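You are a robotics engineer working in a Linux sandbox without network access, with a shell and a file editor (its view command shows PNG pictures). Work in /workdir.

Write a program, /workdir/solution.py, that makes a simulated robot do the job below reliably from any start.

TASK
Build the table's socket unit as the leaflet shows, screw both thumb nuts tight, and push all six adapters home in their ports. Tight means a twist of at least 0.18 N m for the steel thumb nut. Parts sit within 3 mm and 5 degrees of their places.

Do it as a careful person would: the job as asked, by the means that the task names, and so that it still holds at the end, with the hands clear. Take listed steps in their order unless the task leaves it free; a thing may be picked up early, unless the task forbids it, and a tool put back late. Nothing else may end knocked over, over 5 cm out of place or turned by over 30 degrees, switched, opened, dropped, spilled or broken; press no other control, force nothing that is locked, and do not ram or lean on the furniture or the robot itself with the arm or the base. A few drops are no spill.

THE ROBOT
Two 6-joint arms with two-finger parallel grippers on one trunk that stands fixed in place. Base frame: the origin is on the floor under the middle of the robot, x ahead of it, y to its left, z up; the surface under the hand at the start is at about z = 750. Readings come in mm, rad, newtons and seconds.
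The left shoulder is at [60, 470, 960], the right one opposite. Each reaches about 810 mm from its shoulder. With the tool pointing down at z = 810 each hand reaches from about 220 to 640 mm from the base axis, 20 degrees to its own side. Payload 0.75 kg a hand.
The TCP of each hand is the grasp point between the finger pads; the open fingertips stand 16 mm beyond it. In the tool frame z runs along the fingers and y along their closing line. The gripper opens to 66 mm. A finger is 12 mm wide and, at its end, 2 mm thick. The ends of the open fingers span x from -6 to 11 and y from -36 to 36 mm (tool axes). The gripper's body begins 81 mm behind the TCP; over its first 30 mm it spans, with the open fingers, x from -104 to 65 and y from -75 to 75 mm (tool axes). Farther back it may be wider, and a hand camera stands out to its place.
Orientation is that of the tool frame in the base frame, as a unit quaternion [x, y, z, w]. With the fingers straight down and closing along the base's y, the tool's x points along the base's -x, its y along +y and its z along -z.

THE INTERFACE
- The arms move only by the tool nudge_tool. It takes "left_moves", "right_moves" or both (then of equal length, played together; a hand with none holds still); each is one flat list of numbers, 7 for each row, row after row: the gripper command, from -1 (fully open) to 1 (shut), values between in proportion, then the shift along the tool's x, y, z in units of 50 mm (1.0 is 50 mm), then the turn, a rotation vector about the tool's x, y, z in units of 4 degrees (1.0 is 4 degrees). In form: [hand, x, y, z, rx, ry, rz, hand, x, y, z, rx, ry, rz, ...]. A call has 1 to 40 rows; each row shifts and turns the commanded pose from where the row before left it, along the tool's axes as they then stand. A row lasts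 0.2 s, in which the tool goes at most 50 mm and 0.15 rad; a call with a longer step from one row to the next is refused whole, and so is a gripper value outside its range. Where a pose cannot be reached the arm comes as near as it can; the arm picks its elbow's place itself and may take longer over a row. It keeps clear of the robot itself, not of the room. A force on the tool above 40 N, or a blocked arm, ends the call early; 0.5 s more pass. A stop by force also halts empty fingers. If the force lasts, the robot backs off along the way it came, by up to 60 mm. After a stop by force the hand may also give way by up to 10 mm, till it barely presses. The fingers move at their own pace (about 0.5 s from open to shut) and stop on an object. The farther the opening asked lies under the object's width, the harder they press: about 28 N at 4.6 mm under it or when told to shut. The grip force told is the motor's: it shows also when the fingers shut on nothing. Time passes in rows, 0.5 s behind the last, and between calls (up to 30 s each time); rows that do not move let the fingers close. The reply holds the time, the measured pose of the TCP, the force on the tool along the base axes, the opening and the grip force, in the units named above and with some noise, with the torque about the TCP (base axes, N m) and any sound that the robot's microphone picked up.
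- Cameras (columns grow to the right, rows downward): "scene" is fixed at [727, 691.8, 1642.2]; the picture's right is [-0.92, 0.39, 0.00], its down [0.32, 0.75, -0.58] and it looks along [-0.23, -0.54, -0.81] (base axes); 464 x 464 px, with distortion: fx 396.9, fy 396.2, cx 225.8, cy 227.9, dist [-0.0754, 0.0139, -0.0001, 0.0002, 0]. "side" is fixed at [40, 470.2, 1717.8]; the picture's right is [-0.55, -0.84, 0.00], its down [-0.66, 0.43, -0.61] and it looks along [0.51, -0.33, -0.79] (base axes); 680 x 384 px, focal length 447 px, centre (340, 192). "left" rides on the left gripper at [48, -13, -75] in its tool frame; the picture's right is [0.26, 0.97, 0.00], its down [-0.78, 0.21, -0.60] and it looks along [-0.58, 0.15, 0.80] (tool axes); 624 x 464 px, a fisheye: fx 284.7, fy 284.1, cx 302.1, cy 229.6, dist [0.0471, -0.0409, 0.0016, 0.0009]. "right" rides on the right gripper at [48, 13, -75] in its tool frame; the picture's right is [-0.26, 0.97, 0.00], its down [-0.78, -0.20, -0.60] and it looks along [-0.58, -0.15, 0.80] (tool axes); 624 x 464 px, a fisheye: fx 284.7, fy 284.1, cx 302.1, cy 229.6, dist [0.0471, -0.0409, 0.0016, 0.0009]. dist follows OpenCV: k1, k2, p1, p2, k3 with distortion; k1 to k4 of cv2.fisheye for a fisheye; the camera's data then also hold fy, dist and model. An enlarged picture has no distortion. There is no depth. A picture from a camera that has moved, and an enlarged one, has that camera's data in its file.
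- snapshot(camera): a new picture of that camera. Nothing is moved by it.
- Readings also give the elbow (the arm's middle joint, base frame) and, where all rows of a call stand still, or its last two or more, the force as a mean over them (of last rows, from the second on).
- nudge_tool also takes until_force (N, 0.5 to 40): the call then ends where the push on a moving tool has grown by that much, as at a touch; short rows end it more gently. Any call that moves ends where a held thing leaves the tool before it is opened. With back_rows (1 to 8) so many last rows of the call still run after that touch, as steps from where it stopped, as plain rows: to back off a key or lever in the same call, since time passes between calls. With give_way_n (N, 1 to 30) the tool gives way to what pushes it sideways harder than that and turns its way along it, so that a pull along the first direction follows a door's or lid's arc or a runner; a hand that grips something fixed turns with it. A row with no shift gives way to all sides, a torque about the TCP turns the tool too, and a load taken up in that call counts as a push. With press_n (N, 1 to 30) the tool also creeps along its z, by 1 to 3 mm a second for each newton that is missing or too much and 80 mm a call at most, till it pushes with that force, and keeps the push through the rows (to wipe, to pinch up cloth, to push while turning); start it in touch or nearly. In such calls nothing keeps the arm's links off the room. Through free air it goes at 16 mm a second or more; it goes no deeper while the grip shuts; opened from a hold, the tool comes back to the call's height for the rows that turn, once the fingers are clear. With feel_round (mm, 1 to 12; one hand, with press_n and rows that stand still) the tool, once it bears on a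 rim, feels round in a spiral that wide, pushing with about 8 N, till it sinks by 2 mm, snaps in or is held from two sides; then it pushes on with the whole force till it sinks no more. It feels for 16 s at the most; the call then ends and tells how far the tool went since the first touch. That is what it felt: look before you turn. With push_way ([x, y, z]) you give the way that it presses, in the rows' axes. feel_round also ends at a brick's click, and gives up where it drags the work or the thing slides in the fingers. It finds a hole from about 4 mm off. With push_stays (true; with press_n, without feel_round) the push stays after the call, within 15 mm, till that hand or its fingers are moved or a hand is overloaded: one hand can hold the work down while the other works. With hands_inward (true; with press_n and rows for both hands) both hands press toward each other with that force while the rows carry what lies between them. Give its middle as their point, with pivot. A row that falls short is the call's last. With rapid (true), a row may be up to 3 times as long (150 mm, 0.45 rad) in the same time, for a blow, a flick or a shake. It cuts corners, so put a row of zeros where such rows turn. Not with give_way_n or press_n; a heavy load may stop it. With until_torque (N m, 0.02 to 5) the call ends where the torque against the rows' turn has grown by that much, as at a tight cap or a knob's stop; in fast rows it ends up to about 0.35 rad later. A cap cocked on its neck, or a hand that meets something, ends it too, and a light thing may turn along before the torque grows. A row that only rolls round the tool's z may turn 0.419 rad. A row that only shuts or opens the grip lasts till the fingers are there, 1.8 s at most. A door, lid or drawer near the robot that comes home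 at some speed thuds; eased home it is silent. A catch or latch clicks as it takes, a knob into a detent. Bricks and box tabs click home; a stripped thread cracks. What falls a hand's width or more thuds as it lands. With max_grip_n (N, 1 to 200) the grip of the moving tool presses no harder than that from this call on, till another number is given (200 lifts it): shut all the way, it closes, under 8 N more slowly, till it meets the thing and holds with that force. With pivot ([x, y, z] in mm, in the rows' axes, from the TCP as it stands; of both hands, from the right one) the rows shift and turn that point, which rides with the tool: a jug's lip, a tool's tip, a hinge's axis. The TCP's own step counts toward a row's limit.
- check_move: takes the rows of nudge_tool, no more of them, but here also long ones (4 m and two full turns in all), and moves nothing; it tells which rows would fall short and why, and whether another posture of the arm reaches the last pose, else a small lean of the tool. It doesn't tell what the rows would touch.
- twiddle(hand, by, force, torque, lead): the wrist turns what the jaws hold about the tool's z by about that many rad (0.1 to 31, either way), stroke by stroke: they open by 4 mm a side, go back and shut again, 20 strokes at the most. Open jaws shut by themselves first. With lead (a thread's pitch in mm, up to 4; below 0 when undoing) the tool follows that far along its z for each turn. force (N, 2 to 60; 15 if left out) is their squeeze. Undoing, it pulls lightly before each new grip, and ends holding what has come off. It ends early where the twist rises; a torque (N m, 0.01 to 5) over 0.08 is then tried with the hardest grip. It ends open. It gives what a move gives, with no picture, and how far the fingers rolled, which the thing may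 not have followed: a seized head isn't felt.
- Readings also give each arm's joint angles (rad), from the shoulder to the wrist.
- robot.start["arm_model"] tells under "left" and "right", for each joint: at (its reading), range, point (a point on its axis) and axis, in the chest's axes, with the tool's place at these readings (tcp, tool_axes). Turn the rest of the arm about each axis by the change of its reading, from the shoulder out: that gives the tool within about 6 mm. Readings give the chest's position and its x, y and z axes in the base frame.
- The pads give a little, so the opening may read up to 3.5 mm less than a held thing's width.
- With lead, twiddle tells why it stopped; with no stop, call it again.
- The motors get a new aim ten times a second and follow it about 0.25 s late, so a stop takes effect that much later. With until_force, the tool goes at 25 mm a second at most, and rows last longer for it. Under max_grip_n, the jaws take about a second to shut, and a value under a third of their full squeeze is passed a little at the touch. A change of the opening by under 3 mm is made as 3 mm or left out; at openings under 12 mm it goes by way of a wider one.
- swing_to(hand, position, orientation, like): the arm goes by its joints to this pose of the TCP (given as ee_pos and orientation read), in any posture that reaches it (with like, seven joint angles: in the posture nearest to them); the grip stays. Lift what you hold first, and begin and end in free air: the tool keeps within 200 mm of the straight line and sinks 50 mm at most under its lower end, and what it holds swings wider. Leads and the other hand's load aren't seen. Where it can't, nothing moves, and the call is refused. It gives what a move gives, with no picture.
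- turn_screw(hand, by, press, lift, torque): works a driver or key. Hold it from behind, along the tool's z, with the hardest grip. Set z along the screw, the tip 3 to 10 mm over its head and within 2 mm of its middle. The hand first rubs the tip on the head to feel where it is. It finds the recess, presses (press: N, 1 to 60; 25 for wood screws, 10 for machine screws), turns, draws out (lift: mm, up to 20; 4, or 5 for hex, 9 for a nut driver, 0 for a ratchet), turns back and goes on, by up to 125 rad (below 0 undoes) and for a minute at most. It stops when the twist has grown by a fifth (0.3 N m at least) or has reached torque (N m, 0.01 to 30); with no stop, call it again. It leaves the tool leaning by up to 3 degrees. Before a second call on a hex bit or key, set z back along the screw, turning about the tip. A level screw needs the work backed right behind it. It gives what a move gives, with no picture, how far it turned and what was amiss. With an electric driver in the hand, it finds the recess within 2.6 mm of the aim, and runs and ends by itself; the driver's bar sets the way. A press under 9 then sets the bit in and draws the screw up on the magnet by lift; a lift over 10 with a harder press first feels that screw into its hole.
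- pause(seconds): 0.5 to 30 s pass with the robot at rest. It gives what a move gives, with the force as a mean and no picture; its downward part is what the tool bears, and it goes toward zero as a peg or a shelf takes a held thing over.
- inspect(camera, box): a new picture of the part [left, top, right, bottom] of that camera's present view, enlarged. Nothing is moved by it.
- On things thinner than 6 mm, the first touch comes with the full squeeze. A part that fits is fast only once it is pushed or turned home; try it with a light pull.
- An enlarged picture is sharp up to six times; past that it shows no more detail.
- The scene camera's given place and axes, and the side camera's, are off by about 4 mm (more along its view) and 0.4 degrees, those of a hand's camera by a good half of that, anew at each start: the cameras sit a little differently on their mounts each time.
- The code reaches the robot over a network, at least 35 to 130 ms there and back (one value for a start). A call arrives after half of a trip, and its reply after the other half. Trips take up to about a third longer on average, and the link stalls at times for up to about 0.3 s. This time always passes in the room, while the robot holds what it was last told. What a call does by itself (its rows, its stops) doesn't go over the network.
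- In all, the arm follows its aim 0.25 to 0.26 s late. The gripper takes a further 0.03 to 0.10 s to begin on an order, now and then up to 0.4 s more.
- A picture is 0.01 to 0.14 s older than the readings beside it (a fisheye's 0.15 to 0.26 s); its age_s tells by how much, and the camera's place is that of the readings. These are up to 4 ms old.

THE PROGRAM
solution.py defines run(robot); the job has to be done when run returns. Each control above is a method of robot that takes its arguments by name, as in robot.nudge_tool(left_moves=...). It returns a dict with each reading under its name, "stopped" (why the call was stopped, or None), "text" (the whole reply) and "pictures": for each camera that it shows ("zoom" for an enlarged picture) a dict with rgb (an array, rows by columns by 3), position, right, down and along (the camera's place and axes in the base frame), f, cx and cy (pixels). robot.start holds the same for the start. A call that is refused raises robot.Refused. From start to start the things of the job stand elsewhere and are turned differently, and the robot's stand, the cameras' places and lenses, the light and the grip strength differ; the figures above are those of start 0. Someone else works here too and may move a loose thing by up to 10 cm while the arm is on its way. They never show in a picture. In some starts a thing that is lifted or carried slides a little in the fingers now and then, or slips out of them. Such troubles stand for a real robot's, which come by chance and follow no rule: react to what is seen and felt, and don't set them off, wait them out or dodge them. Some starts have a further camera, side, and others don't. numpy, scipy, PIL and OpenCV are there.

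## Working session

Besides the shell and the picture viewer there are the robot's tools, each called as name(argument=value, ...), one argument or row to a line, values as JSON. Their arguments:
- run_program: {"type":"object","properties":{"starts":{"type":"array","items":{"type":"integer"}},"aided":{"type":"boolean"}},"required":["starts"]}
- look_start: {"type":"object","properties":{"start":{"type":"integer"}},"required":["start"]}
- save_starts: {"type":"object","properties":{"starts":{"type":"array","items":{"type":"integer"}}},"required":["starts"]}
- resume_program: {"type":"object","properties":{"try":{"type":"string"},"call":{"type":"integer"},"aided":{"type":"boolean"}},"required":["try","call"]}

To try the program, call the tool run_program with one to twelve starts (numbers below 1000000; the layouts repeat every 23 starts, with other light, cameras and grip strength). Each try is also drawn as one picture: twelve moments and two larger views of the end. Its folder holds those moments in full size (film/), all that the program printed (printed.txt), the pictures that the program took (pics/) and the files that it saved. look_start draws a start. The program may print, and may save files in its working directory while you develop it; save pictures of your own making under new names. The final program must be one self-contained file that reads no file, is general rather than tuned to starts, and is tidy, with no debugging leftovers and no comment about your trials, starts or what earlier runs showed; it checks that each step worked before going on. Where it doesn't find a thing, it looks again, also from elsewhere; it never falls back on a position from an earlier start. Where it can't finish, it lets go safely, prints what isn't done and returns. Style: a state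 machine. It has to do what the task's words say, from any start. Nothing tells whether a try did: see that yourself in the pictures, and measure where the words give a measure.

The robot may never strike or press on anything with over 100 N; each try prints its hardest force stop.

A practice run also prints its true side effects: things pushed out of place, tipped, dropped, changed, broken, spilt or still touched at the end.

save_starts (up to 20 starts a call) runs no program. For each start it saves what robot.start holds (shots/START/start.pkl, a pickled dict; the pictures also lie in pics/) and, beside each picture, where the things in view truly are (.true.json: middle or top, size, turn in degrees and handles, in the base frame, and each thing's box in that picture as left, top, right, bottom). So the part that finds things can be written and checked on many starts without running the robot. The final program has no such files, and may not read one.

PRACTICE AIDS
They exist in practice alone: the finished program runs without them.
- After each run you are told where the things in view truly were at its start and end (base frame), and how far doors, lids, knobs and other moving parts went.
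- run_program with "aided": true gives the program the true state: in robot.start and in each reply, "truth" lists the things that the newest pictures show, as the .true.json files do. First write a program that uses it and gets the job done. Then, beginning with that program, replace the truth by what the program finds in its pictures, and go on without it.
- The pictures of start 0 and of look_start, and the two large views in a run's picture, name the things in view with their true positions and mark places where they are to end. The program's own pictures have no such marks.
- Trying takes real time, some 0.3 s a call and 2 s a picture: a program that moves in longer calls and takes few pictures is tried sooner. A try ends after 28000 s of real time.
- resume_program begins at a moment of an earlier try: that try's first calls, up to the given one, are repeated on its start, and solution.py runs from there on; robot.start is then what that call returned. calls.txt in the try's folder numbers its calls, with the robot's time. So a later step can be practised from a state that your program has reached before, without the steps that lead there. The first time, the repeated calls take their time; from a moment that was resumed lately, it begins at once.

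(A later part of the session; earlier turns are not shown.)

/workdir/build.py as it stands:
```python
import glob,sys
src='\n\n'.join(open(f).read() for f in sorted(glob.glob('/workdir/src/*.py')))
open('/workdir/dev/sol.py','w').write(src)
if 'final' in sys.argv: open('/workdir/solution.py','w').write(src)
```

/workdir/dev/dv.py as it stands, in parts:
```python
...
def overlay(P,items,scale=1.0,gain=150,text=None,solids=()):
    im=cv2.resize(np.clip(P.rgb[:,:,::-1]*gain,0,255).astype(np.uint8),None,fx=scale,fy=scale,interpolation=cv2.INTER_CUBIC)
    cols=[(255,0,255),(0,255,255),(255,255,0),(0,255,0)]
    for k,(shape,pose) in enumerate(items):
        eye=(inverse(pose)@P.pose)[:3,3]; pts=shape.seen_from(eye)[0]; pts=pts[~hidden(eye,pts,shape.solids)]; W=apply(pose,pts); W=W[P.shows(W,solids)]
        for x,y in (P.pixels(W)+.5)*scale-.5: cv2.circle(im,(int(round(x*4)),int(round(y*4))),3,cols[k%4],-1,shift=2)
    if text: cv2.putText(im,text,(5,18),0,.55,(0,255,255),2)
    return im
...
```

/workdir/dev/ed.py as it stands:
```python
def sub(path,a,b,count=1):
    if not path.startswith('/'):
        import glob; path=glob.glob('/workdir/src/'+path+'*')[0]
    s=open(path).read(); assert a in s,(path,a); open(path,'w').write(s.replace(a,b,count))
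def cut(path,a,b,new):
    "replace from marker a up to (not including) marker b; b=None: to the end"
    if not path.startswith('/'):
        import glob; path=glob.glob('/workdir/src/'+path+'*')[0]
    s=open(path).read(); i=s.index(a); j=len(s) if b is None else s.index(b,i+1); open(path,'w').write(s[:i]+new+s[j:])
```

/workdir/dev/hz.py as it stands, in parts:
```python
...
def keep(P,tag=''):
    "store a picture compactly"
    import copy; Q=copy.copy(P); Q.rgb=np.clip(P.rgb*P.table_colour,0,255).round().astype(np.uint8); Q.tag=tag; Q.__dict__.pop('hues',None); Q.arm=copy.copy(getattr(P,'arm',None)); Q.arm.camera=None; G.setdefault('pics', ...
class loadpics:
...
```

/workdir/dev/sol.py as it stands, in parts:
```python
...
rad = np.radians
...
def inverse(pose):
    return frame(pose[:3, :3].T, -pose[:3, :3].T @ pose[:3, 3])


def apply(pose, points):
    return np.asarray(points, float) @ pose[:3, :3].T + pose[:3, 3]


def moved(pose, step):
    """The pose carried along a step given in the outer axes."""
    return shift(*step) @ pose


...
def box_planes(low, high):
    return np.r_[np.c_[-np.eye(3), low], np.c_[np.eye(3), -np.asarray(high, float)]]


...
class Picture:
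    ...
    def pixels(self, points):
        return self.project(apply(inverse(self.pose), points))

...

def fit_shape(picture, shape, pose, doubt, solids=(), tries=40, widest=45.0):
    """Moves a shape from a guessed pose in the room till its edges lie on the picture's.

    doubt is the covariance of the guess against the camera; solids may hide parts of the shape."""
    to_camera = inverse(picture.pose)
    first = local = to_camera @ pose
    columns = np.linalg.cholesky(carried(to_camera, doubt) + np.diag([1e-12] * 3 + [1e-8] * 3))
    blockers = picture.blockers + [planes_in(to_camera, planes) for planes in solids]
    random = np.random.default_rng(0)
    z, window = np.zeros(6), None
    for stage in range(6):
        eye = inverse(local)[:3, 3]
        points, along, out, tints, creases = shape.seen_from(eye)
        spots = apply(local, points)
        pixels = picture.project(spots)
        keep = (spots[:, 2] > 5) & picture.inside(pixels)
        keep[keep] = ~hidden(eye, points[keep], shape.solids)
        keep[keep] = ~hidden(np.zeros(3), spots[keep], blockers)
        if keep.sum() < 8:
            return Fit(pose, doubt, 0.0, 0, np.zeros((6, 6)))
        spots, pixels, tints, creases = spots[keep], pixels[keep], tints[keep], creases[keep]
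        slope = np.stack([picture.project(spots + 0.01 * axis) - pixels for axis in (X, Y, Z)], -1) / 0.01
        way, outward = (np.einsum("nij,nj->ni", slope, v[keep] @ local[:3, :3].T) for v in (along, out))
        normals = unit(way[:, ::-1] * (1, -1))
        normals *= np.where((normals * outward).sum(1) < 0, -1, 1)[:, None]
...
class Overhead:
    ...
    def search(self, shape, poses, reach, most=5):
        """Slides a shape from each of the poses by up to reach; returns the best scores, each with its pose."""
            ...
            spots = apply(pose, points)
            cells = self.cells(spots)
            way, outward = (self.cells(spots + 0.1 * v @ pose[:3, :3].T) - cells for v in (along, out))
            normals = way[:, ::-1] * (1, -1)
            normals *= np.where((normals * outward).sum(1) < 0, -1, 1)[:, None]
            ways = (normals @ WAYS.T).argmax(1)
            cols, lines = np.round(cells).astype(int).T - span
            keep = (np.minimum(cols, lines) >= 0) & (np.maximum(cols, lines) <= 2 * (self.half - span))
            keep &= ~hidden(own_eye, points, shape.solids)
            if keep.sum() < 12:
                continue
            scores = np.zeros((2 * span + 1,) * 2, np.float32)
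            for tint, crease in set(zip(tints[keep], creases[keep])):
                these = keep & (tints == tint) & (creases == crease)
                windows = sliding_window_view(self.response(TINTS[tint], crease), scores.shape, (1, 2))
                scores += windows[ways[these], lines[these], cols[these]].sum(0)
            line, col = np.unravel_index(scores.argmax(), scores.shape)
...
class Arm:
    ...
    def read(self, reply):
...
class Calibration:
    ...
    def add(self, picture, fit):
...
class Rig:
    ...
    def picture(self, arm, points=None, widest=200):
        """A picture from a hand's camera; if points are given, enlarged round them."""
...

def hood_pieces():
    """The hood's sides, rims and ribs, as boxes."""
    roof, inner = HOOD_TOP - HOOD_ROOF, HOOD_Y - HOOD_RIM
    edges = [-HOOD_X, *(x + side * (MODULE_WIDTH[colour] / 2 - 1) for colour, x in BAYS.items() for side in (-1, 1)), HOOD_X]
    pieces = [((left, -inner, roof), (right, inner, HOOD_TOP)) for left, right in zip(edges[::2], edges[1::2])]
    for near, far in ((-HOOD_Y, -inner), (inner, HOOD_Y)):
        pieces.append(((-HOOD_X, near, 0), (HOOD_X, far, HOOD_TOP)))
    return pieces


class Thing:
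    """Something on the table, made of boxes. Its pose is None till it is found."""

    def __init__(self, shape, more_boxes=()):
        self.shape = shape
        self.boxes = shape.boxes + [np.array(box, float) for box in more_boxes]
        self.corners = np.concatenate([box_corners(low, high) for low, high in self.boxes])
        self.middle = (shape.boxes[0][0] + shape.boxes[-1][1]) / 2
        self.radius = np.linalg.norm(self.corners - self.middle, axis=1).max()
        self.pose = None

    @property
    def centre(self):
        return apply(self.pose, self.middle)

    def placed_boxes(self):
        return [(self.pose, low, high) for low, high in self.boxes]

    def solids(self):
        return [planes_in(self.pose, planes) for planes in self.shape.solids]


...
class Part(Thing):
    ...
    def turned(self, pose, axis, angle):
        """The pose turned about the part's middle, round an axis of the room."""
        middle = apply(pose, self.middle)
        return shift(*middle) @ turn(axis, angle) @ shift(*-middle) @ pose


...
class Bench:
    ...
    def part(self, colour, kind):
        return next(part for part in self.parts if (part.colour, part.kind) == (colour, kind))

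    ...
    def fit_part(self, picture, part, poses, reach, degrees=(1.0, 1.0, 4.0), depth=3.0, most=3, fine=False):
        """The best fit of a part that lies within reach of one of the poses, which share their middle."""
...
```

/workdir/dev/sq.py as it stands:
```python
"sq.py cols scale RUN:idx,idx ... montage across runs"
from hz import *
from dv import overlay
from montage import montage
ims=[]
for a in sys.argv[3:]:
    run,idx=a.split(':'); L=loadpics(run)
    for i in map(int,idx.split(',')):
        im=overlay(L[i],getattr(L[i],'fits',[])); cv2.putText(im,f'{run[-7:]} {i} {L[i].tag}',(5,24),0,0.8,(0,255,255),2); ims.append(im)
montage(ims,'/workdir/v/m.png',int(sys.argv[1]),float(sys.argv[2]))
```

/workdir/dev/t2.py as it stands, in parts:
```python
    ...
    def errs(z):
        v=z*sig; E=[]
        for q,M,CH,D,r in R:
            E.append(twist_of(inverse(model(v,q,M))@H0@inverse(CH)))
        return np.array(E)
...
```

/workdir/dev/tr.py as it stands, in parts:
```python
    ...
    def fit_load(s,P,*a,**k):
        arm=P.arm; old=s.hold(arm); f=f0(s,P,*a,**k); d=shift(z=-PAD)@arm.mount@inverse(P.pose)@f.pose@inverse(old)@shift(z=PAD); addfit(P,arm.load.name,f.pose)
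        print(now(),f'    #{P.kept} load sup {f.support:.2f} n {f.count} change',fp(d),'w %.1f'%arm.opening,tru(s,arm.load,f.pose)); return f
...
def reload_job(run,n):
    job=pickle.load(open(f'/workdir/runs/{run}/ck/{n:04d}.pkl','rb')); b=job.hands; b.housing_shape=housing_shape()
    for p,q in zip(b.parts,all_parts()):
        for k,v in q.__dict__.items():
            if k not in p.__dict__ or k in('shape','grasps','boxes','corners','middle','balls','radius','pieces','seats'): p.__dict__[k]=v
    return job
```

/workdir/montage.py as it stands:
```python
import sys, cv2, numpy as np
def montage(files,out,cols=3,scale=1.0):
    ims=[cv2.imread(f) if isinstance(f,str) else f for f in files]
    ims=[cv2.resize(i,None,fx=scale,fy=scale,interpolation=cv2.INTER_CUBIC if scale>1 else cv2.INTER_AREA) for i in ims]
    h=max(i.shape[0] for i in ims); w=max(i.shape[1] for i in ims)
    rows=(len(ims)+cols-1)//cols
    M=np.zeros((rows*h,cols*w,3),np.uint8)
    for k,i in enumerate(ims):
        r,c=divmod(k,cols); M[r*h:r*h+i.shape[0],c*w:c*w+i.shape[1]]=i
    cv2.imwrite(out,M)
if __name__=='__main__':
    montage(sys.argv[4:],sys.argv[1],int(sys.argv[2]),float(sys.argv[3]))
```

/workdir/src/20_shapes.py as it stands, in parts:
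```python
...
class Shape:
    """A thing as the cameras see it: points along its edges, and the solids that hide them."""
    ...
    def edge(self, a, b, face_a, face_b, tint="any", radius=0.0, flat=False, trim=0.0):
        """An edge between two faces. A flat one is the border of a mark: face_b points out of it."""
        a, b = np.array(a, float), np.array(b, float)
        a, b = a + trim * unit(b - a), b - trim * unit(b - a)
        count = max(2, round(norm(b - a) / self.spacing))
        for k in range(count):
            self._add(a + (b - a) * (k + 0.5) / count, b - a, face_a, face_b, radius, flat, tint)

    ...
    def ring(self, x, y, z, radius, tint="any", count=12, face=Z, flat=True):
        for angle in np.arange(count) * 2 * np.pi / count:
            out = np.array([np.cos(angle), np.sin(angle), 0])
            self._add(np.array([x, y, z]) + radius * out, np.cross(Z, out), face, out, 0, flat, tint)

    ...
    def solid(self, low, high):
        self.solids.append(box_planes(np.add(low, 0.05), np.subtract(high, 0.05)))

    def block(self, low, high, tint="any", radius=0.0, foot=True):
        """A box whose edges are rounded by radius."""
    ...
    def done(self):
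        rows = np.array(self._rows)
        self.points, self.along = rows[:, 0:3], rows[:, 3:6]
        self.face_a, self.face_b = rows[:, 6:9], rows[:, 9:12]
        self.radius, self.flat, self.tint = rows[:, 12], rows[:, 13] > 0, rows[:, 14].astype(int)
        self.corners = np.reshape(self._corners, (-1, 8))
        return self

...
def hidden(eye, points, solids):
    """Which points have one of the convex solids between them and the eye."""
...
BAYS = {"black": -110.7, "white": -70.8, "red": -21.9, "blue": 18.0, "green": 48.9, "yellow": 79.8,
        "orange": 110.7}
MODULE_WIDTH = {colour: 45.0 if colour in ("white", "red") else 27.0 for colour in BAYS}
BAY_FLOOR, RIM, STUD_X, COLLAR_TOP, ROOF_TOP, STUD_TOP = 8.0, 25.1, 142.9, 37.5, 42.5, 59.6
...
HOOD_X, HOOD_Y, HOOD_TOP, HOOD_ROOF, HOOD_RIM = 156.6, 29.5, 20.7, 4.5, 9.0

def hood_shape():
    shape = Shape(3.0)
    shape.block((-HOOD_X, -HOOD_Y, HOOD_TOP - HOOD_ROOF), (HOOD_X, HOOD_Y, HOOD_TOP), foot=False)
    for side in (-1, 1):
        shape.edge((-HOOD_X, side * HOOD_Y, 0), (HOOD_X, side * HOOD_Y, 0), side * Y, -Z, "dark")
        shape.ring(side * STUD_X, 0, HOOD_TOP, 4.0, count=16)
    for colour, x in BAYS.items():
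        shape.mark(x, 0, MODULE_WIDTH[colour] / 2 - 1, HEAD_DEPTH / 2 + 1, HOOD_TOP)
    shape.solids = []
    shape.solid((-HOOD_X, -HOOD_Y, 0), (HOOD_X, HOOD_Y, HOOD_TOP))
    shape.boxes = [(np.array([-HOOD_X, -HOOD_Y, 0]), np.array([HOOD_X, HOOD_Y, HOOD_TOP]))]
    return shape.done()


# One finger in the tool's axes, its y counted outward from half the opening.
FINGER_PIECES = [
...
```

```bash
cd /workdir/dev; sed -n '1,205p' ../src/20_shapes.py; python3 sq.py 2 1.2 026_start86:138,139 026_start88:141,143
```

```text
# ---------------------------------------------------------------- shapes of the things

HUES = {"red": 358, "orange": 24, "yellow": 48, "green": 128, "blue": 218}
TINTS = ["any", "dark", "light", *HUES]
WAYS = np.array([(np.cos(angle), np.sin(angle)) for angle in np.arange(16) * np.pi / 8])


class Shape:
    """A thing as the cameras see it: points along its edges, and the solids that hide them."""

    def __init__(self, spacing):
        self.spacing = spacing
        self.solids = []
        self.boxes = []
        self._rows, self._corners = [], []

    def _add(self, point, along, face_a, face_b, radius, flat, tint):
        self._rows.append(np.r_[point, unit(along), face_a, face_b, radius, flat, TINTS.index(tint)])

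    def edge(self, a, b, face_a, face_b, tint="any", radius=0.0, flat=False, trim=0.0):
        """An edge between two faces. A flat one is the border of a mark: face_b points out of it."""
        a, b = np.array(a, float), np.array(b, float)
        a, b = a + trim * unit(b - a), b - trim * unit(b - a)
        count = max(2, round(norm(b - a) / self.spacing))
        for k in range(count):
            self._add(a + (b - a) * (k + 0.5) / count, b - a, face_a, face_b, radius, flat, tint)

    def mark(self, x, y, half_x, half_y, z, tint="any", trim=0.3):
        """A rectangle on a face that looks up."""
        for side in (-1, 1):
            self.edge((x - half_x, y + side * half_y, z), (x + half_x, y + side * half_y, z),
                      Z, side * Y, tint, flat=True, trim=trim)
            self.edge((x + side * half_x, y - half_y, z), (x + side * half_x, y + half_y, z),
                      Z, side * X, tint, flat=True, trim=trim)

    def ring(self, x, y, z, radius, tint="any", count=12, face=Z, flat=True):
        for angle in np.arange(count) * 2 * np.pi / count:
            out = np.array([np.cos(angle), np.sin(angle), 0])
            self._add(np.array([x, y, z]) + radius * out, np.cross(Z, out), face, out, 0, flat, tint)

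    def rod(self, x, y, z0, z1, radius, tint="any", solid=True):
        """The two outlines of an upright cylinder."""
        for side in (-1, 1):
            self.edge((x, y, z0), (x, y, z1), 0 * Z, 0 * Z, tint, radius=side * radius)
        if solid:
            self.solid((x - 0.7 * radius, y - 0.7 * radius, z0), (x + 0.7 * radius, y + 0.7 * radius, z1))

    def band(self, width, depth, z0, z1, radius, tint):
        """A stripe round an upright box of that tint."""
        x, y = width / 2, depth / 2
        for (z, out), side in itertools.product(((z0, Z), (z1, -Z)), (-1, 1)):
            self.edge((radius - x, side * y, z), (x - radius, side * y, z), side * Y, out, tint, flat=True)
            self.edge((side * x, radius - y, z), (side * x, y - radius, z), side * X, out, tint, flat=True)

    def solid(self, low, high):
        self.solids.append(box_planes(np.add(low, 0.05), np.subtract(high, 0.05)))

    def block(self, low, high, tint="any", radius=0.0, foot=True):
        """A box whose edges are rounded by radius."""
        limits = np.array([np.add(low, radius), np.subtract(high, radius)], float)
        for along in range(3):
            first, second = (along + 1) % 3, (along + 2) % 3
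            for i, j in itertools.product((0, 1), repeat=2):
                face_a, face_b = np.eye(3)[first] * (2 * i - 1), np.eye(3)[second] * (2 * j - 1)
                if foot or min(face_a[2], face_b[2]) >= 0:
                    ends = limits.copy()
                    ends[:, first], ends[:, second] = limits[i, first], limits[j, second]
                    self.edge(ends[0], ends[1], face_a, face_b, tint, radius, trim=0.5)
        for signs in itertools.product((-1, 1), (-1, 1), (-1, 1) if foot else (1,)):
            if radius > 2:
                middle = np.where(np.array(signs) < 0, *limits)
                self._corners.append(np.r_[middle, signs, radius, TINTS.index(tint)])
        self.solid(np.add(low, 0.45 * radius), np.subtract(high, 0.45 * radius))
        self.boxes.append((np.array(low, float), np.array(high, float)))

    def done(self):
        rows = np.array(self._rows)
        self.points, self.along = rows[:, 0:3], rows[:, 3:6]
        self.face_a, self.face_b = rows[:, 6:9], rows[:, 9:12]
        self.radius, self.flat, self.tint = rows[:, 12], rows[:, 13] > 0, rows[:, 14].astype(int)
        self.corners = np.reshape(self._corners, (-1, 8))
        return self

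    def _round_corners(self, eye):
        view = unit(eye - self.corners[:, :3])[:, None]
        first = unit(np.cross(view, (0.3, 0.5, 0.8)))
        out = WAYS[:, :1] * first + WAYS[:, 1:] * np.cross(view, first)
        corner, way = np.nonzero((out * self.corners[:, None, 3:6] > 0).all(2))
        out, rows = out[corner, way], self.corners[corner]
        return (rows[:, :3] + rows[:, 6:7] * out, np.cross(view[corner, 0], out), out, rows[:, 7].astype(int),
                np.zeros(len(rows), bool))

    def seen_from(self, eye):
        """The edges that face an eye: points, their ways, outward ways, tints, and which are creases."""
        view = unit(eye - self.points)
        a, b = (self.face_a * view).sum(1), (self.face_b * view).sum(1)
        rod = ~self.face_a.any(1)
        crease = (a > 0) & (b > 0) & ~self.flat
        keep = np.where(self.flat, a > 0.12, np.maximum(a, b) > 0.03) | rod
        keep &= ~(crease & (self.radius > 1.0))
        out = np.cross(self.along, view)
        keep &= np.arange(len(keep)) * 0.618 % 1 < 1.15 * np.linalg.norm(out, axis=1)
        out = unit(out)
        lean = np.where(self.flat[:, None], self.face_b, self.face_a + self.face_b)
        out *= np.where(rod, np.sign(self.radius), np.sign((out * lean).sum(1)))[:, None]
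        offset = np.where(crease[:, None], unit(lean), out)
        points = self.points + offset * np.abs(self.radius)[:, None]
        rows = points[keep], self.along[keep], out[keep], self.tint[keep], crease[keep]
        return tuple(map(np.concatenate, zip(rows, self._round_corners(eye)))) if len(self.corners) else rows


def hidden(eye, points, solids):
    """Which points have one of the convex solids between them and the eye."""
    out = np.zeros(len(points), bool)
    for planes in solids:
        at_point = points @ planes[:, :3].T + planes[:, 3]
        slope = (planes[:, :3] @ eye + planes[:, 3]) - at_point
        crossing = -at_point / np.where(np.abs(slope) < 1e-9, 1e-9, slope)
        enter = np.where(slope < 0, crossing, 0).max(1)
        leave = np.where(slope < 0, 1, crossing).min(1)
        out |= np.maximum(enter, 0) < np.minimum(leave, 1)
    return out


# The housing's axes: origin on the table under its middle, x toward the orange bay, z up.
BAYS = {"black": -110.7, "white": -70.8, "red": -21.9, "blue": 18.0, "green": 48.9, "yellow": 79.8,
        "orange": 110.7}
MODULE_WIDTH = {colour: 45.0 if colour in ("white", "red") else 27.0 for colour in BAYS}
BAY_FLOOR, RIM, STUD_X, COLLAR_TOP, ROOF_TOP, STUD_TOP = 8.0, 25.1, 142.9, 37.5, 42.5, 59.6
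LABEL_Y, LABEL_Z = -38.15, 3.6


def housing_shape(bays=True):
    shape = Shape(4.0)
    shape.block((-162.4, -44.8, 0), (162.4, 44.8, 3.3), foot=False)
    shape.block((-153.5, -26.15, 3.3), (153.5, 26.15, RIM), foot=False)
    for colour, x in BAYS.items():
        half = MODULE_WIDTH[colour] / 2
        if bays:
            shape.mark(x, 0, half + 0.7, 23.25, RIM)
        if colour != "black":
            shape.mark(x, LABEL_Y, half - 1.93, 5.1, LABEL_Z, "light" if colour == "white" else colour)
    for x in (-STUD_X, STUD_X):
        shape.rod(x, 0, RIM + 1, COLLAR_TOP, 7.0)
        shape.rod(x, 0, COLLAR_TOP + 4, STUD_TOP - 1, 3.0)
        shape.ring(x, 0, COLLAR_TOP, 7.0)
    return shape.done()


# A module's axes: origin in the middle of its foot, x along the row of bays.
MODULE_DEPTH, SHOULDER, MODULE_TOP, HEAD_DEPTH = 45.0, 30.0, 42.0, 39.0
PORTS = {"blue": (6.9, 3.5), "green": (8.3, 3.4), "yellow": (7.2, 5.0)}
PIN_X = 9.5


def tint_of(colour):
    return colour if colour in HUES else "any"


def module_shape(colour):
    shape, x, y = Shape(1.5), MODULE_WIDTH[colour] / 2, MODULE_DEPTH / 2
    shape.block((-x, -y, 0), (x, y, SHOULDER), tint_of(colour), 1.8)
    shape.block((2 - x, -HEAD_DEPTH / 2, SHOULDER - 2), (x - 2, HEAD_DEPTH / 2, MODULE_TOP), tint_of(colour), 1.8, False)
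    if colour in PORTS:
        shape.mark(0, 0, *PORTS[colour], MODULE_TOP)
    elif colour == "orange":
        shape.ring(0, 0, MODULE_TOP, 2.25, "dark")
    elif colour == "black":
        shape.ring(0, 0, MODULE_TOP + 0.3, 9.1, count=24)
        shape.ring(0, 0, MODULE_TOP + 2.2, 6.9, "red", 24)
    else:
        for side in (-1, 1):
            shape.ring(side * PIN_X, 0, MODULE_TOP, 2.9, "dark", 16)
    return shape.done()


# A plug's axes: origin in the middle of the face that meets the module, z up its body.
Plug = namedtuple("Plug", "width depth height tip")
PLUGS = {"white": Plug(36, 22, 42, 19), "red": Plug(36, 22, 42, 19), "blue": Plug(18, 9, 40, 9),
         "green": Plug(21, 11, 50, 9), "yellow": Plug(19, 17, 40, 13), "orange": Plug(16, 12, 36, 14)}
CHARGERS = ("white", "red")


def plug_shape(colour):
    shape, (width, depth, height, tip) = Shape(1.3), PLUGS[colour]
    shape.block((-width / 2, -depth / 2, 0), (width / 2, depth / 2, height), tint_of(colour), 3.0)
    shape.band(width + 0.3, depth + 0.3, 0.74 * height - 0.85, 0.74 * height + 0.85, 3.0, tint_of(colour))
    if colour in CHARGERS:
        for side in (-1, 1):
            shape.rod(side * PIN_X, 0, 2.5 - tip, -1, 1.9)
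    return shape.done()


# A thumb nut's axes: origin in the middle of its hub's underside, z up through the head.
NUT_RADIUS, NUT_HEIGHT, HUB_RADIUS, HUB_HEIGHT, BORE = 13.0, 16.0, 7.8, 4.5, 3.35


def nut_shape():
    shape = Shape(1.2)
    shape.rod(0, 0, HUB_HEIGHT + 1.5, NUT_HEIGHT - 1.5, NUT_RADIUS - 0.2)
    shape.rod(0, 0, 0.5, HUB_HEIGHT - 0.5, HUB_RADIUS)
    shape.ring(0, 0, NUT_HEIGHT, BORE, "dark", 32)
    shape.ring(0, 0, NUT_HEIGHT, NUT_RADIUS - 0.85, count=44, flat=False)
    shape.ring(0, 0, HUB_HEIGHT + 0.4, NUT_RADIUS - 0.5, count=28, face=-Z, flat=False)
    shape.ring(0, 0, 0, HUB_RADIUS, count=20, face=-Z, flat=False)
```

View /workdir/v/m.png

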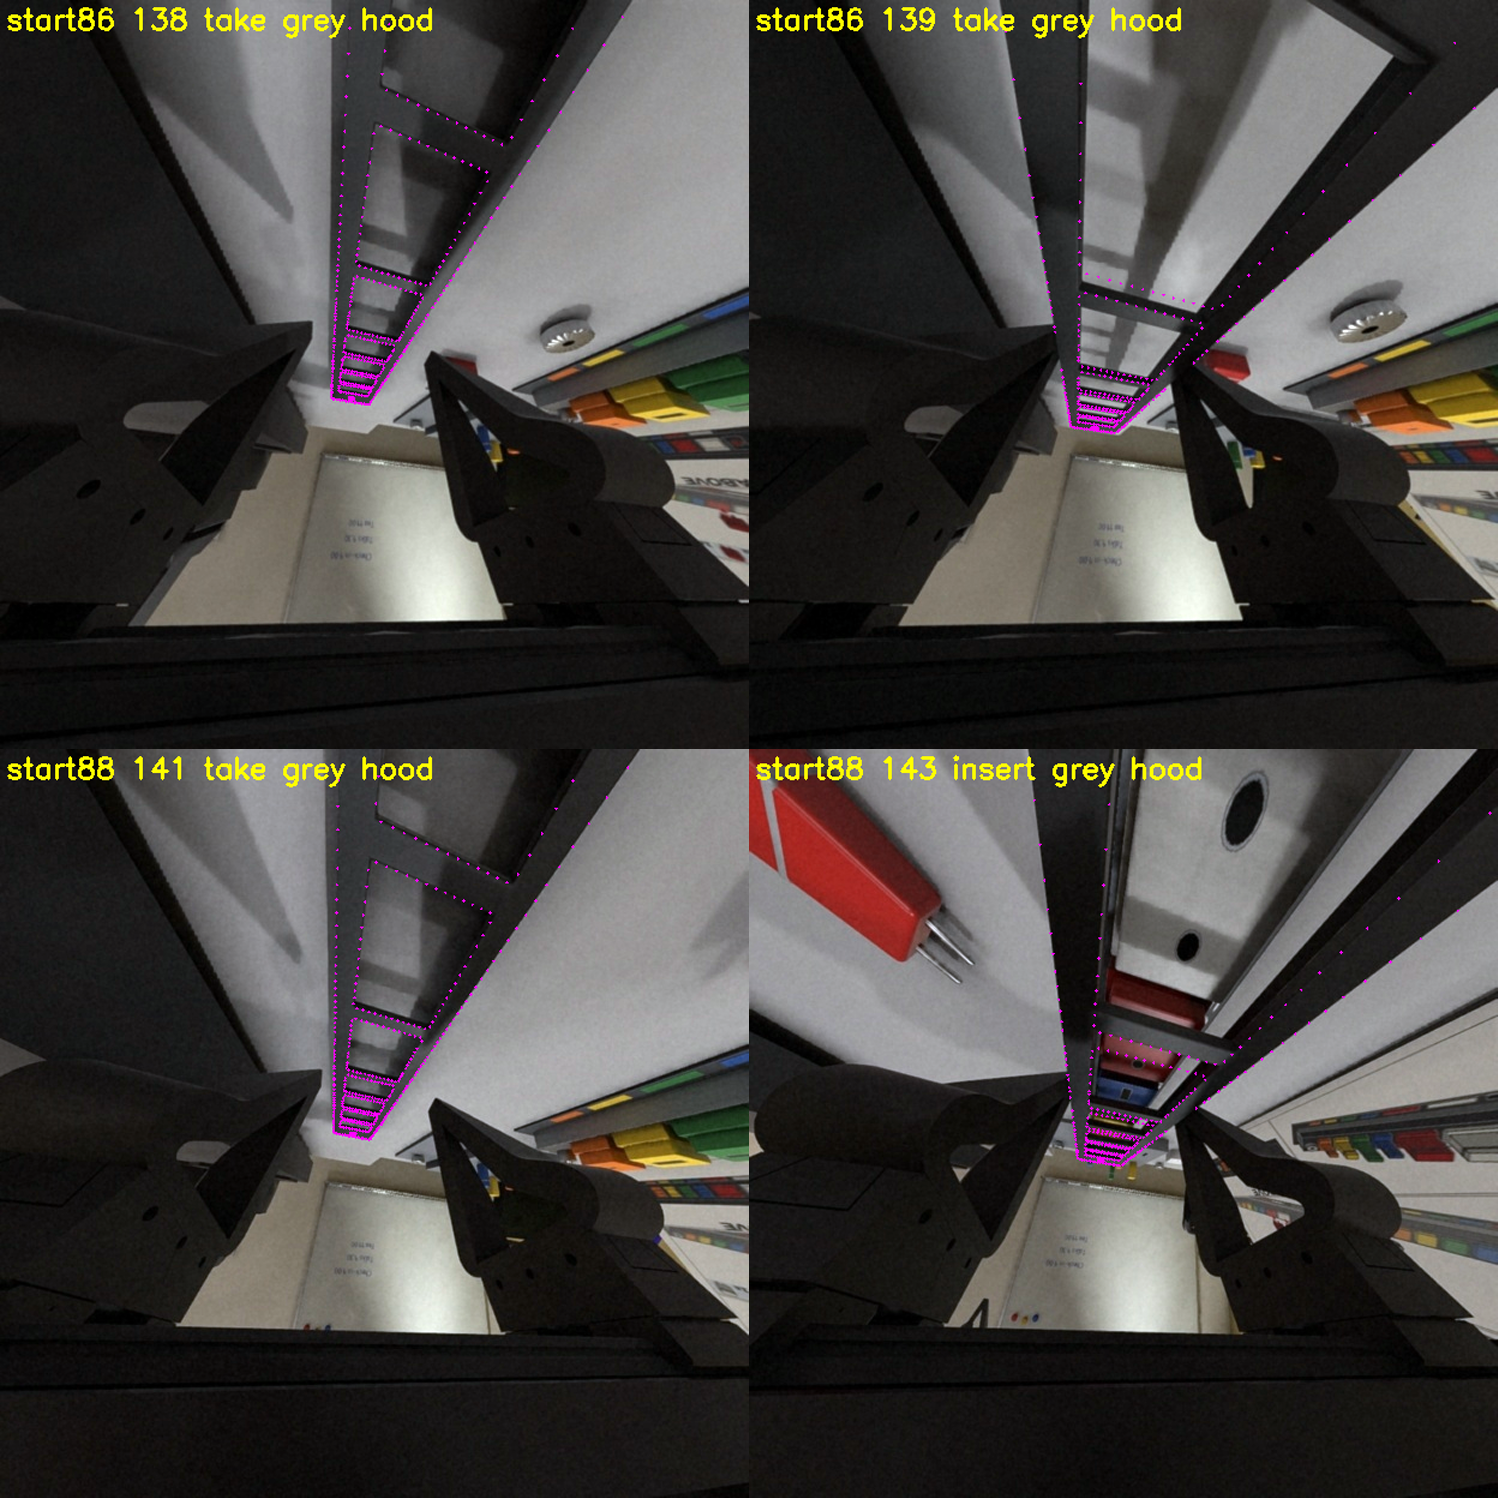

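```bash
cd /workdir/dev; sed -n '205,212p' ../src/20_shapes.py; cat > h1.py <<'E'
"refit hood pictures of runs; error along/across/up against truth"
from tr import *
import re
from dv import overlay
from montage import montage
out=[]; ims=[]; show=[a for a in sys.argv[2:]]
for d in sorted(glob.glob(f'/workdir/runs/{sys.argv[1]}*')):
    run=d.split('/')[-1]; lines=open(d+'/log.txt').read().split('\n'); L=None; ck=None; n=0; state=''; last=None
    cks=sorted(int(os.path.basename(f)[:4]) for f in glob.glob(d+'/ck/*.pkl'))
    sh=np.array([float(x) for x in re.search(r'R shift \[([^\]]*)\]','\n'.join(lines)).group(1).split()]); cnt=0
    for l in lines:
        m=re.search(r'\[(\d+)\] ([A-Z_]+) ?(.*)',l)
        if m: n=int(m.group(1)); state=m.group(2); what=m.group(3); cnt=0
        m=re.search(r'#(\d+) (load|grey hood) sup ([\d.]+).*TRUE socket hood \[([^\]]*)\]',l)
        if not m or state not in('TAKE','INSERT','CHECK') or 'hood' not in what: continue
        cnt+=1
        if cnt>2: continue
        if L is None: L=loadpics(run)
        P=L[int(m.group(1))]; job=reload_job(run,max(c for c in cks if c<=n)); b=job.hands; part=b.part('grey','hood'); part.shape=hood_shape()
        T=np.array([float(x) for x in m.group(4).split(',')])+sh; old=P.fits[0][1]; e0=apply(old,part.middle)-T; errs=[]
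        for dy in (-3,3):
            g=moved(old,(0,-e0[1]+dy,0))
            if m.group(2)=='load':
                P.arm.load=part; P.arm.load_in_view=inverse(P.pose)@g; part.pose=None; f=b.fit_load(P)
            else: f=b.fit_part(P,part,[part.turned(g,Z,rad(a)) for a in (0,-2,2)],14)
            errs.append(apply(f.pose,part.middle)-T)
        print(run[-2:],m.group(1),state[:3],m.group(2)[:4],what.split()[3] if len(what.split())>3 else '','old',e0.round(1),m.group(3),'new',errs[0].round(1),'%.1f'%errs[1][1],'%.2f'%f.support,f.count)
        if f'{run[-2:]}:{m.group(1)}' in show: ims.append(overlay(P,[(part.shape,f.pose)]))
if ims: montage(ims,'/workdir/v/m.png',2,1.2)
E
python3 - <<'E'
from ed import *
cut('20','def hood_shape','# One finger','''def hood_pieces():
    """The hood's rims and ribs, and its two sides, as boxes."""
    roof, inner = HOOD_TOP - HOOD_ROOF, HOOD_Y - HOOD_RIM
    edges = [-HOOD_X, *(x + side * (MODULE_WIDTH[colour] / 2 - 1) for colour, x in BAYS.items() for side in (-1, 1)), HOOD_X]
    pieces = [((left, -inner, roof), (right, inner, HOOD_TOP)) for left, right in zip(edges[::2], edges[1::2])]
    for near, far in ((-HOOD_Y, -inner), (inner, HOOD_Y)):
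        pieces.append(((-HOOD_X, near, 0), (HOOD_X, far, HOOD_TOP)))
    return pieces


def hood_shape():
    shape, roof, inner = Shape(1.5), HOOD_TOP - HOOD_ROOF, HOOD_Y - HOOD_RIM
    shape.block((-HOOD_X, -HOOD_Y, roof), (HOOD_X, HOOD_Y, HOOD_TOP), foot=False)
    for side in (-1, 1):
        shape.edge((-HOOD_X, side * HOOD_Y, 0), (HOOD_X, side * HOOD_Y, 0), side * Y, -Z, "dark")
        shape.ring(side * STUD_X, 0, HOOD_TOP, 4.0, count=16)
        for colour, x in BAYS.items():
            half = MODULE_WIDTH[colour] / 2 - 1
            shape.edge((x - half, side * inner, HOOD_TOP), (x + half, side * inner, HOOD_TOP), Z, -side * Y)
            for z, face in ((HOOD_TOP, Z), (roof, -Z)):
                shape.edge((x + side * half, -inner, z), (x + side * half, inner, z), face, -side * X, "dark")
    shape.solids = []
    shape.solid((-HOOD_X, -HOOD_Y, 0), (HOOD_X, HOOD_Y, HOOD_TOP))
    shape.boxes = [(np.array([-HOOD_X, -HOOD_Y, 0]), np.array([HOOD_X, HOOD_Y, HOOD_TOP]))]
    return shape.done([box_planes(np.add(low, 0.05) * (1, 1, 0) + (0, 0, roof + 0.05), np.subtract(high, 0.05))
                       for low, high in hood_pieces()])


''')
cut('55','def hood_pieces','class Thing','')
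sub('20','''    def done(self):
''','''    def done(self, own_solids=None):
        """own_solids are those that hide its own edges, if it has windows."""
        self.own_solids = self.solids if own_solids is None else own_solids
''')
sub('30','~hidden(eye, points[keep], shape.solids)','~hidden(eye, points[keep], shape.own_solids)')
sub('35','hidden(own_eye, points, shape.solids)','hidden(own_eye, points, shape.own_solids)')
sub('30','''        keep[keep] = ~hidden(eye, points[keep]''','''        keep[keep] = uncrowded(pixels[keep])
        keep[keep] = ~hidden(eye, points[keep]''')
sub('30','''def fit_shape(''','''def uncrowded(pixels, cell=5):
    """Picks one of the pixels in each small square of the picture."""
    picked = np.zeros(len(pixels), bool)
    picked[np.unique(pixels // cell @ (1, 1000), return_index=True)[1]] = True
    return picked


def fit_shape(''')
E
cd ..; python3 build.py; cd dev; time python3 h1.py 026 86:139 88:143 85:149 85:151
```

```text
    shape.ring(0, 0, 0, HUB_RADIUS, count=20, face=-Z, flat=False)
    shape.boxes.append((np.array([-12.0, -12.0, 0.0]), np.array([12.0, 12.0, NUT_HEIGHT])))
    return shape.done()


# The hood's axes: like the housing's, with the origin at the level of its lower edges.
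HOOD_X, HOOD_Y, HOOD_TOP, HOOD_ROOF, HOOD_RIM = 156.6, 29.5, 20.7, 4.5, 9.0

81 122 TAK grey w59 old [-0.5  1.4 -0. ] 0.95 new [-0.5  1.5 -0. ] 1.5 0.93 377
81 123 TAK load w59 old [-0.5  1.9  0.2] 0.95 new [-0.5  1.9  0.1] 1.9 0.94 346
81 125 TAK grey w59 old [-0.8 -1.1 -1.3] 0.97 new [-0.8 -1.  -1.3] -1.0 0.92 650
81 126 TAK load w59 old [-1.4 -1.7 -1.5] 0.97 new [-1.4 -1.7 -1.4] -1.7 0.96 724
81 127 INS load w59 old [-1.3  0.7 -0.6] 0.94 new [-1.2 -5.1 -0.8] 0.8 0.90 726
81 129 INS load w59 old [-0.9  1.1 -1.3] 0.96 new [-0.8 -4.6 -0.4] 2.5 0.87 399
81 132 CHE grey  old [-0.5  0.9  1. ] 0.84 new [-2.  -0.6  6.1] -0.6 0.74 672
85 139 TAK grey w9 old [-0.2 -0.   0.2] 0.95 new [-0.2 -0.1  0.2] -0.1 0.91 604
85 140 TAK load w9 old [-1.4  0.5 -0.5] 0.97 new [-1.3  0.4 -0.6] 0.5 0.96 558
85 142 TAK grey w59 old [-0.9 -1.6 -1.5] 0.91 new [-0.9 -1.6 -1.5] -1.6 0.88 386
85 143 TAK load w59 old [-1.1 -1.  -1.3] 0.93 new [-1.1 -1.1 -1.6] -0.8 0.92 337
85 144 INS load w59 old [-1.8  0.1 -0.6] 0.93 new [-1.8  0.2 -0.7] 0.2 0.89 340
85 146 INS load w59 old [-2.3  0.1 -1.7] 0.97 new [-2.3 -2.4 -1.9] 3.8 0.97 138
85 149 CHE grey  old [-1.7 -6.6 -2.7] 0.89 new [ -3.4  -8.1 -12.6] -7.0 0.74 185
85 150 TAK grey w59 old [-0.1  6.1 -2.8] 0.83 new [-0.1  6.1 -2.9] 6.1 0.76 215
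85 151 TAK load w59 old [-1.3  4.5 -1.8] 0.87 new [-1.2 -1.5 -1.5] 4.4 0.72 355
85 152 INS load w59 old [-1.9  4.7 -1.5] 0.88 new [-2.  -1.2 -1.5] -1.1 0.91 365
85 154 INS load w59 old [-1.3  4.6 -2.1] 0.89 new [-1.4 -1.3 -1.9] -1.3 0.91 355
85 168 TAK grey w59 old [-0.6 -2.6 -1.8] 0.92 new [-0.7 -2.5 -1.8] -2.5 0.90 391
85 169 TAK load w59 old [-1.2 -2.  -1.2] 0.92 new [-1.2 -1.9 -1.3] -1.7 0.92 336
85 170 INS load w59 old [-1.9 -0.3 -0.8] 0.93 new [-1.9 -0.3 -1. ] -0.3 0.89 342
85 172 INS load w59 old [-1.1 -0.2 -1.7] 0.95 new [-1.2 -3.7 -1.8] 4.2 0.96 135
85 175 CHE grey  old [-1.5 -6.8 -2.7] 0.92 new [ -4.4 -15.4  -8.3] -0.9 0.91 242
85 176 TAK grey w59 old [-0.6  5.5 -2.6] 0.90 new [-0.6  9.9 -3. ] 12.9 0.92 181
85 177 TAK load w59 old [-2.1  4.8 -5.2] 0.78 new [-1.6 -7.  -1.7] -1.1 0.91 343
85 178 INS load w59 old [-1.7  3.7 -3.6] 0.82 new [-1.4 -4.9 -2.1] 1.0 0.75 352
85 180 INS load w59 old [-2.1  2.6 -3.1] 0.83 new [-1.5 -1.4 -1.4] 1.2 0.69 360
85 187 CHE grey  old [-1.5 -1.3 -2.3] 0.95 new [-2.  -0.9 -0.9] 8.2 0.78 170
86 135 TAK grey w9 old [-0.8 -0.2  0.1] 0.92 new [-0.8 -0.3  0.1] -0.3 0.89 666
86 136 TAK load w9 old [-1.  -0.   0.5] 0.97 new [-0.9  0.   0.4] 0.0 0.96 558
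86 138 TAK grey w59 old [-0.3 -2.6  2.6] 0.95 new [-0.3 -2.6  2.7] -2.6 0.94 391
86 139 TAK load w59 old [0.6 3.5 2.7] 0.81 new [ 0.6 -2.7  2.2] 0.8 0.79 361
86 140 INS load w59 old [-0.5  5.1  0.6] 0.88 new [-0.4 -0.9  0.1] -0.5 0.90 371
86 142 INS load w59 old [-0.6  5.4  0.5] 0.87 new [-0.5 -2.2 -0.5] -0.5 0.88 362
86 155 INS load w59 old [-0.7  4.7  0.8] 0.88 new [-0.7 -0.3  0.1] 4.8 0.83 327
86 157 INS load w59 old [-0.8  5.1  0.2] 0.88 new [-0.8  0.4 -0.3] 5.2 0.82 326
86 170 INS load w59 old [-0.8  6.   0.1] 0.89 new [-0.8 -0.1 -0.4] 0.2 0.82 284
86 172 INS load w59 old [-1.2  6.1  0.5] 0.91 new [-1.1  0.  -0.2] 0.0 0.89 276
86 179 CHE grey  old [-0.9 -0.  -0.5] 0.94 new [ -3.4 -15.5 -12.7] -10.7 0.88 163
87 142 TAK grey w9 old [-0.1 -0.8  0.4] 0.90 new [-0.1 -0.8  0.5] -0.8 0.87 612
87 143 TAK grey w9 old [-1.2 -0.4 -0.2] 0.90 new [-1.3 -0.4 -0.1] -0.4 0.86 624
87 144 TAK load w9 old [ 0.1 -0.5 -0.4] 0.95 new [ 0.2 -0.6 -0.4] -0.5 0.95 553
87 146 TAK grey w59 old [-0.1 -0.1  1.8] 0.84 new [-0.1  0.   1.9] 0.0 0.84 393
87 147 TAK load w59 old [0.1 0.7 1.9] 0.89 new [-0.   0.6  1.8] 0.6 0.88 330
87 148 INS load w59 old [-0.1 -0.   0.2] 0.90 new [-0.1 -0.1  0.1] -0.0 0.88 328
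87 150 INS load w59 old [-0.1 -0.8 -0. ] 0.94 new [-0.1 -3.  -0.2] 3.0 0.94 135
87 153 CHE grey  old [-0.2 -6.2 -1.4] 0.86 new [ -0.5 -13.8  -1.5] -6.3 0.89 236
87 154 TAK grey w59 old [-0.4  6.2 -0.5] 0.93 new [-0.5  0.2 -0.6] 6.2 0.89 254
87 155 TAK load w59 old [-1.2  5.5 -0.1] 0.88 new [-1.3 -3.2  0.8] -0.4 0.88 398
87 156 INS load w59 old [-1.   5.7  0.3] 0.85 new [-1.2 -0.1  0.3] -0.1 0.86 396
87 158 INS load w59 old [-0.3  6.   0.2] 0.87 new [-0.5  0.1  0.3] 0.1 0.93 388
87 171 INS load w59 old [-0.3  5.6 -0. ] 0.90 new [-0.4 -0.4  0.2] -0.4 0.90 341
87 173 INS load w59 old [-0.6  5.8 -0.5] 0.85 new [-0.4 -2.  -0.1] -0.2 0.88 337
88 138 TAK grey w9 old [-0.7  1.3  0.3] 0.95 new [-0.7  1.3  0.3] 1.3 0.91 599
88 139 TAK load w9 old [-1.2  1.5 -0.5] 0.97 new [-1.2  1.6 -0.5] 1.6 0.96 543
88 141 TAK grey w59 old [ 0.7 -1.3 -0.6] 0.95 new [ 0.7 -1.3 -0.7] -1.3 0.93 390
88 142 TAK load w59 old [ 0.5 -0.1 -1.3] 0.95 new [ 0.5 -0.1 -1.4] -0.0 0.95 331
88 143 INS load w59 old [-0.6 -5.1 -0.9] 0.92 new [-0.7  0.7 -1. ] 0.7 0.92 345
88 145 INS load w59 old [-0.3 -4.1 -1.1] 0.90 new [-0.4  1.7 -1.2] 1.7 0.91 327
88 158 INS load w59 old [-0.8 -5.1 -0.9] 0.93 new [-0.9  1.1 -1. ] 1.1 0.90 281
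88 160 INS load w59 old [-1.  -5.2 -1.1] 0.94 new [-1.2  0.8 -1.1] 0.9 0.90 274
88 168 TAK grey w59 old [-1.  -2.  -1.7] 0.96 new [-1.  -2.  -1.6] -2.0 0.94 398
88 169 TAK load w59 old [-1.5 -2.2 -1.5] 0.96 new [-1.6 -2.2 -1.6] 3.7 0.72 397
88 170 INS load w59 old [-0.4 -0.4 -0.4] 0.97 new [-0.4 -0.4 -0.5] -0.4 0.91 388
88 172 INS load w59 old [-0.8 -2.  -1.4] 0.94 new [-0.9 -1.3 -1.7] 1.0 0.86 200
88 175 CHE grey  old [-0.2 -1.4 -2.2] 0.96 new [-0.2 -1.  -1.8] 14.3 0.71 212
89 132 TAK grey w9 old [ 1.7 -0.7  1.2] 0.90 new [ 1.7 -0.7  1.2] -0.7 0.90 529
89 133 TAK load w9 old [ 1.1 -1.1  0.5] 0.96 new [ 1.2 -1.1  0.4] -1.1 0.96 482
89 135 TAK grey w59 old [1.6 1.4 0.9] 0.94 new [1.6 1.4 0.9] 1.4 0.91 738
89 136 TAK load w59 old [0.7 2.1 0.4] 0.92 new [0.7 2.  0.4] 2.1 0.93 806
89 137 INS load w59 old [1.1 0.  0.9] 0.93 new [1.1 0.  0.9] -0.1 0.89 797
89 139 INS load w59 old [1.4 0.7 0.6] 0.87 new [ 1.4 -5.1  0.6] 2.6 0.79 436
89 142 CHE grey  old [ 1.5 -0.2  0.6] 0.91 new [ 0.9 -1.8  5.5] -2.1 0.69 628
90 143 TAK grey w9 old [-1.4  1.1 -0.3] 0.92 new [-1.4  1.  -0.2] 1.0 0.89 597
90 144 TAK load w9 old [-1.1  0.5 -1. ] 0.95 new [-1.   0.4 -1.1] 0.5 0.96 529
90 146 TAK grey w59 old [-1.7  0.   0.1] 0.89 new [-1.7  0.2  0.1] 0.2 0.87 394
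90 147 TAK load w59 old [-1.1  0.8 -0.1] 0.91 new [-1.1  0.8 -0.2] 0.8 0.90 338
90 148 INS load w59 old [-1.5  0.9 -0.2] 0.89 new [-1.5  0.9 -0.2] 0.9 0.87 331
90 150 INS load w59 old [-1.6  1.7 -1.2] 0.93 new [-1.6 -4.1 -1.4] 2.9 0.95 138
90 153 CHE grey  old [-1.2 -5.8 -2. ] 0.88 new [-1.3 -7.1 -1.7] -5.7 0.88 233
90 154 TAK grey w59 old [-0.8  6.  -2. ] 0.94 new [-0.8  5.5 -2. ] 5.4 0.88 207
90 155 TAK load w59 old [-2.   5.5 -1.4] 0.89 new [-2.  -0.4 -1.1] -0.4 0.93 367
90 156 INS load w59 old [-1.6  5.9 -0.8] 0.89 new [-1.7 -1.1 -0.3] -0.0 0.92 366
90 158 INS load w59 old [-1.4  5.7 -1.5] 0.90 new [-1.4 -0.3 -1.2] -0.3 0.91 345
real	0m54.982s
user	0m54.243s
sys	0m0.645s
```

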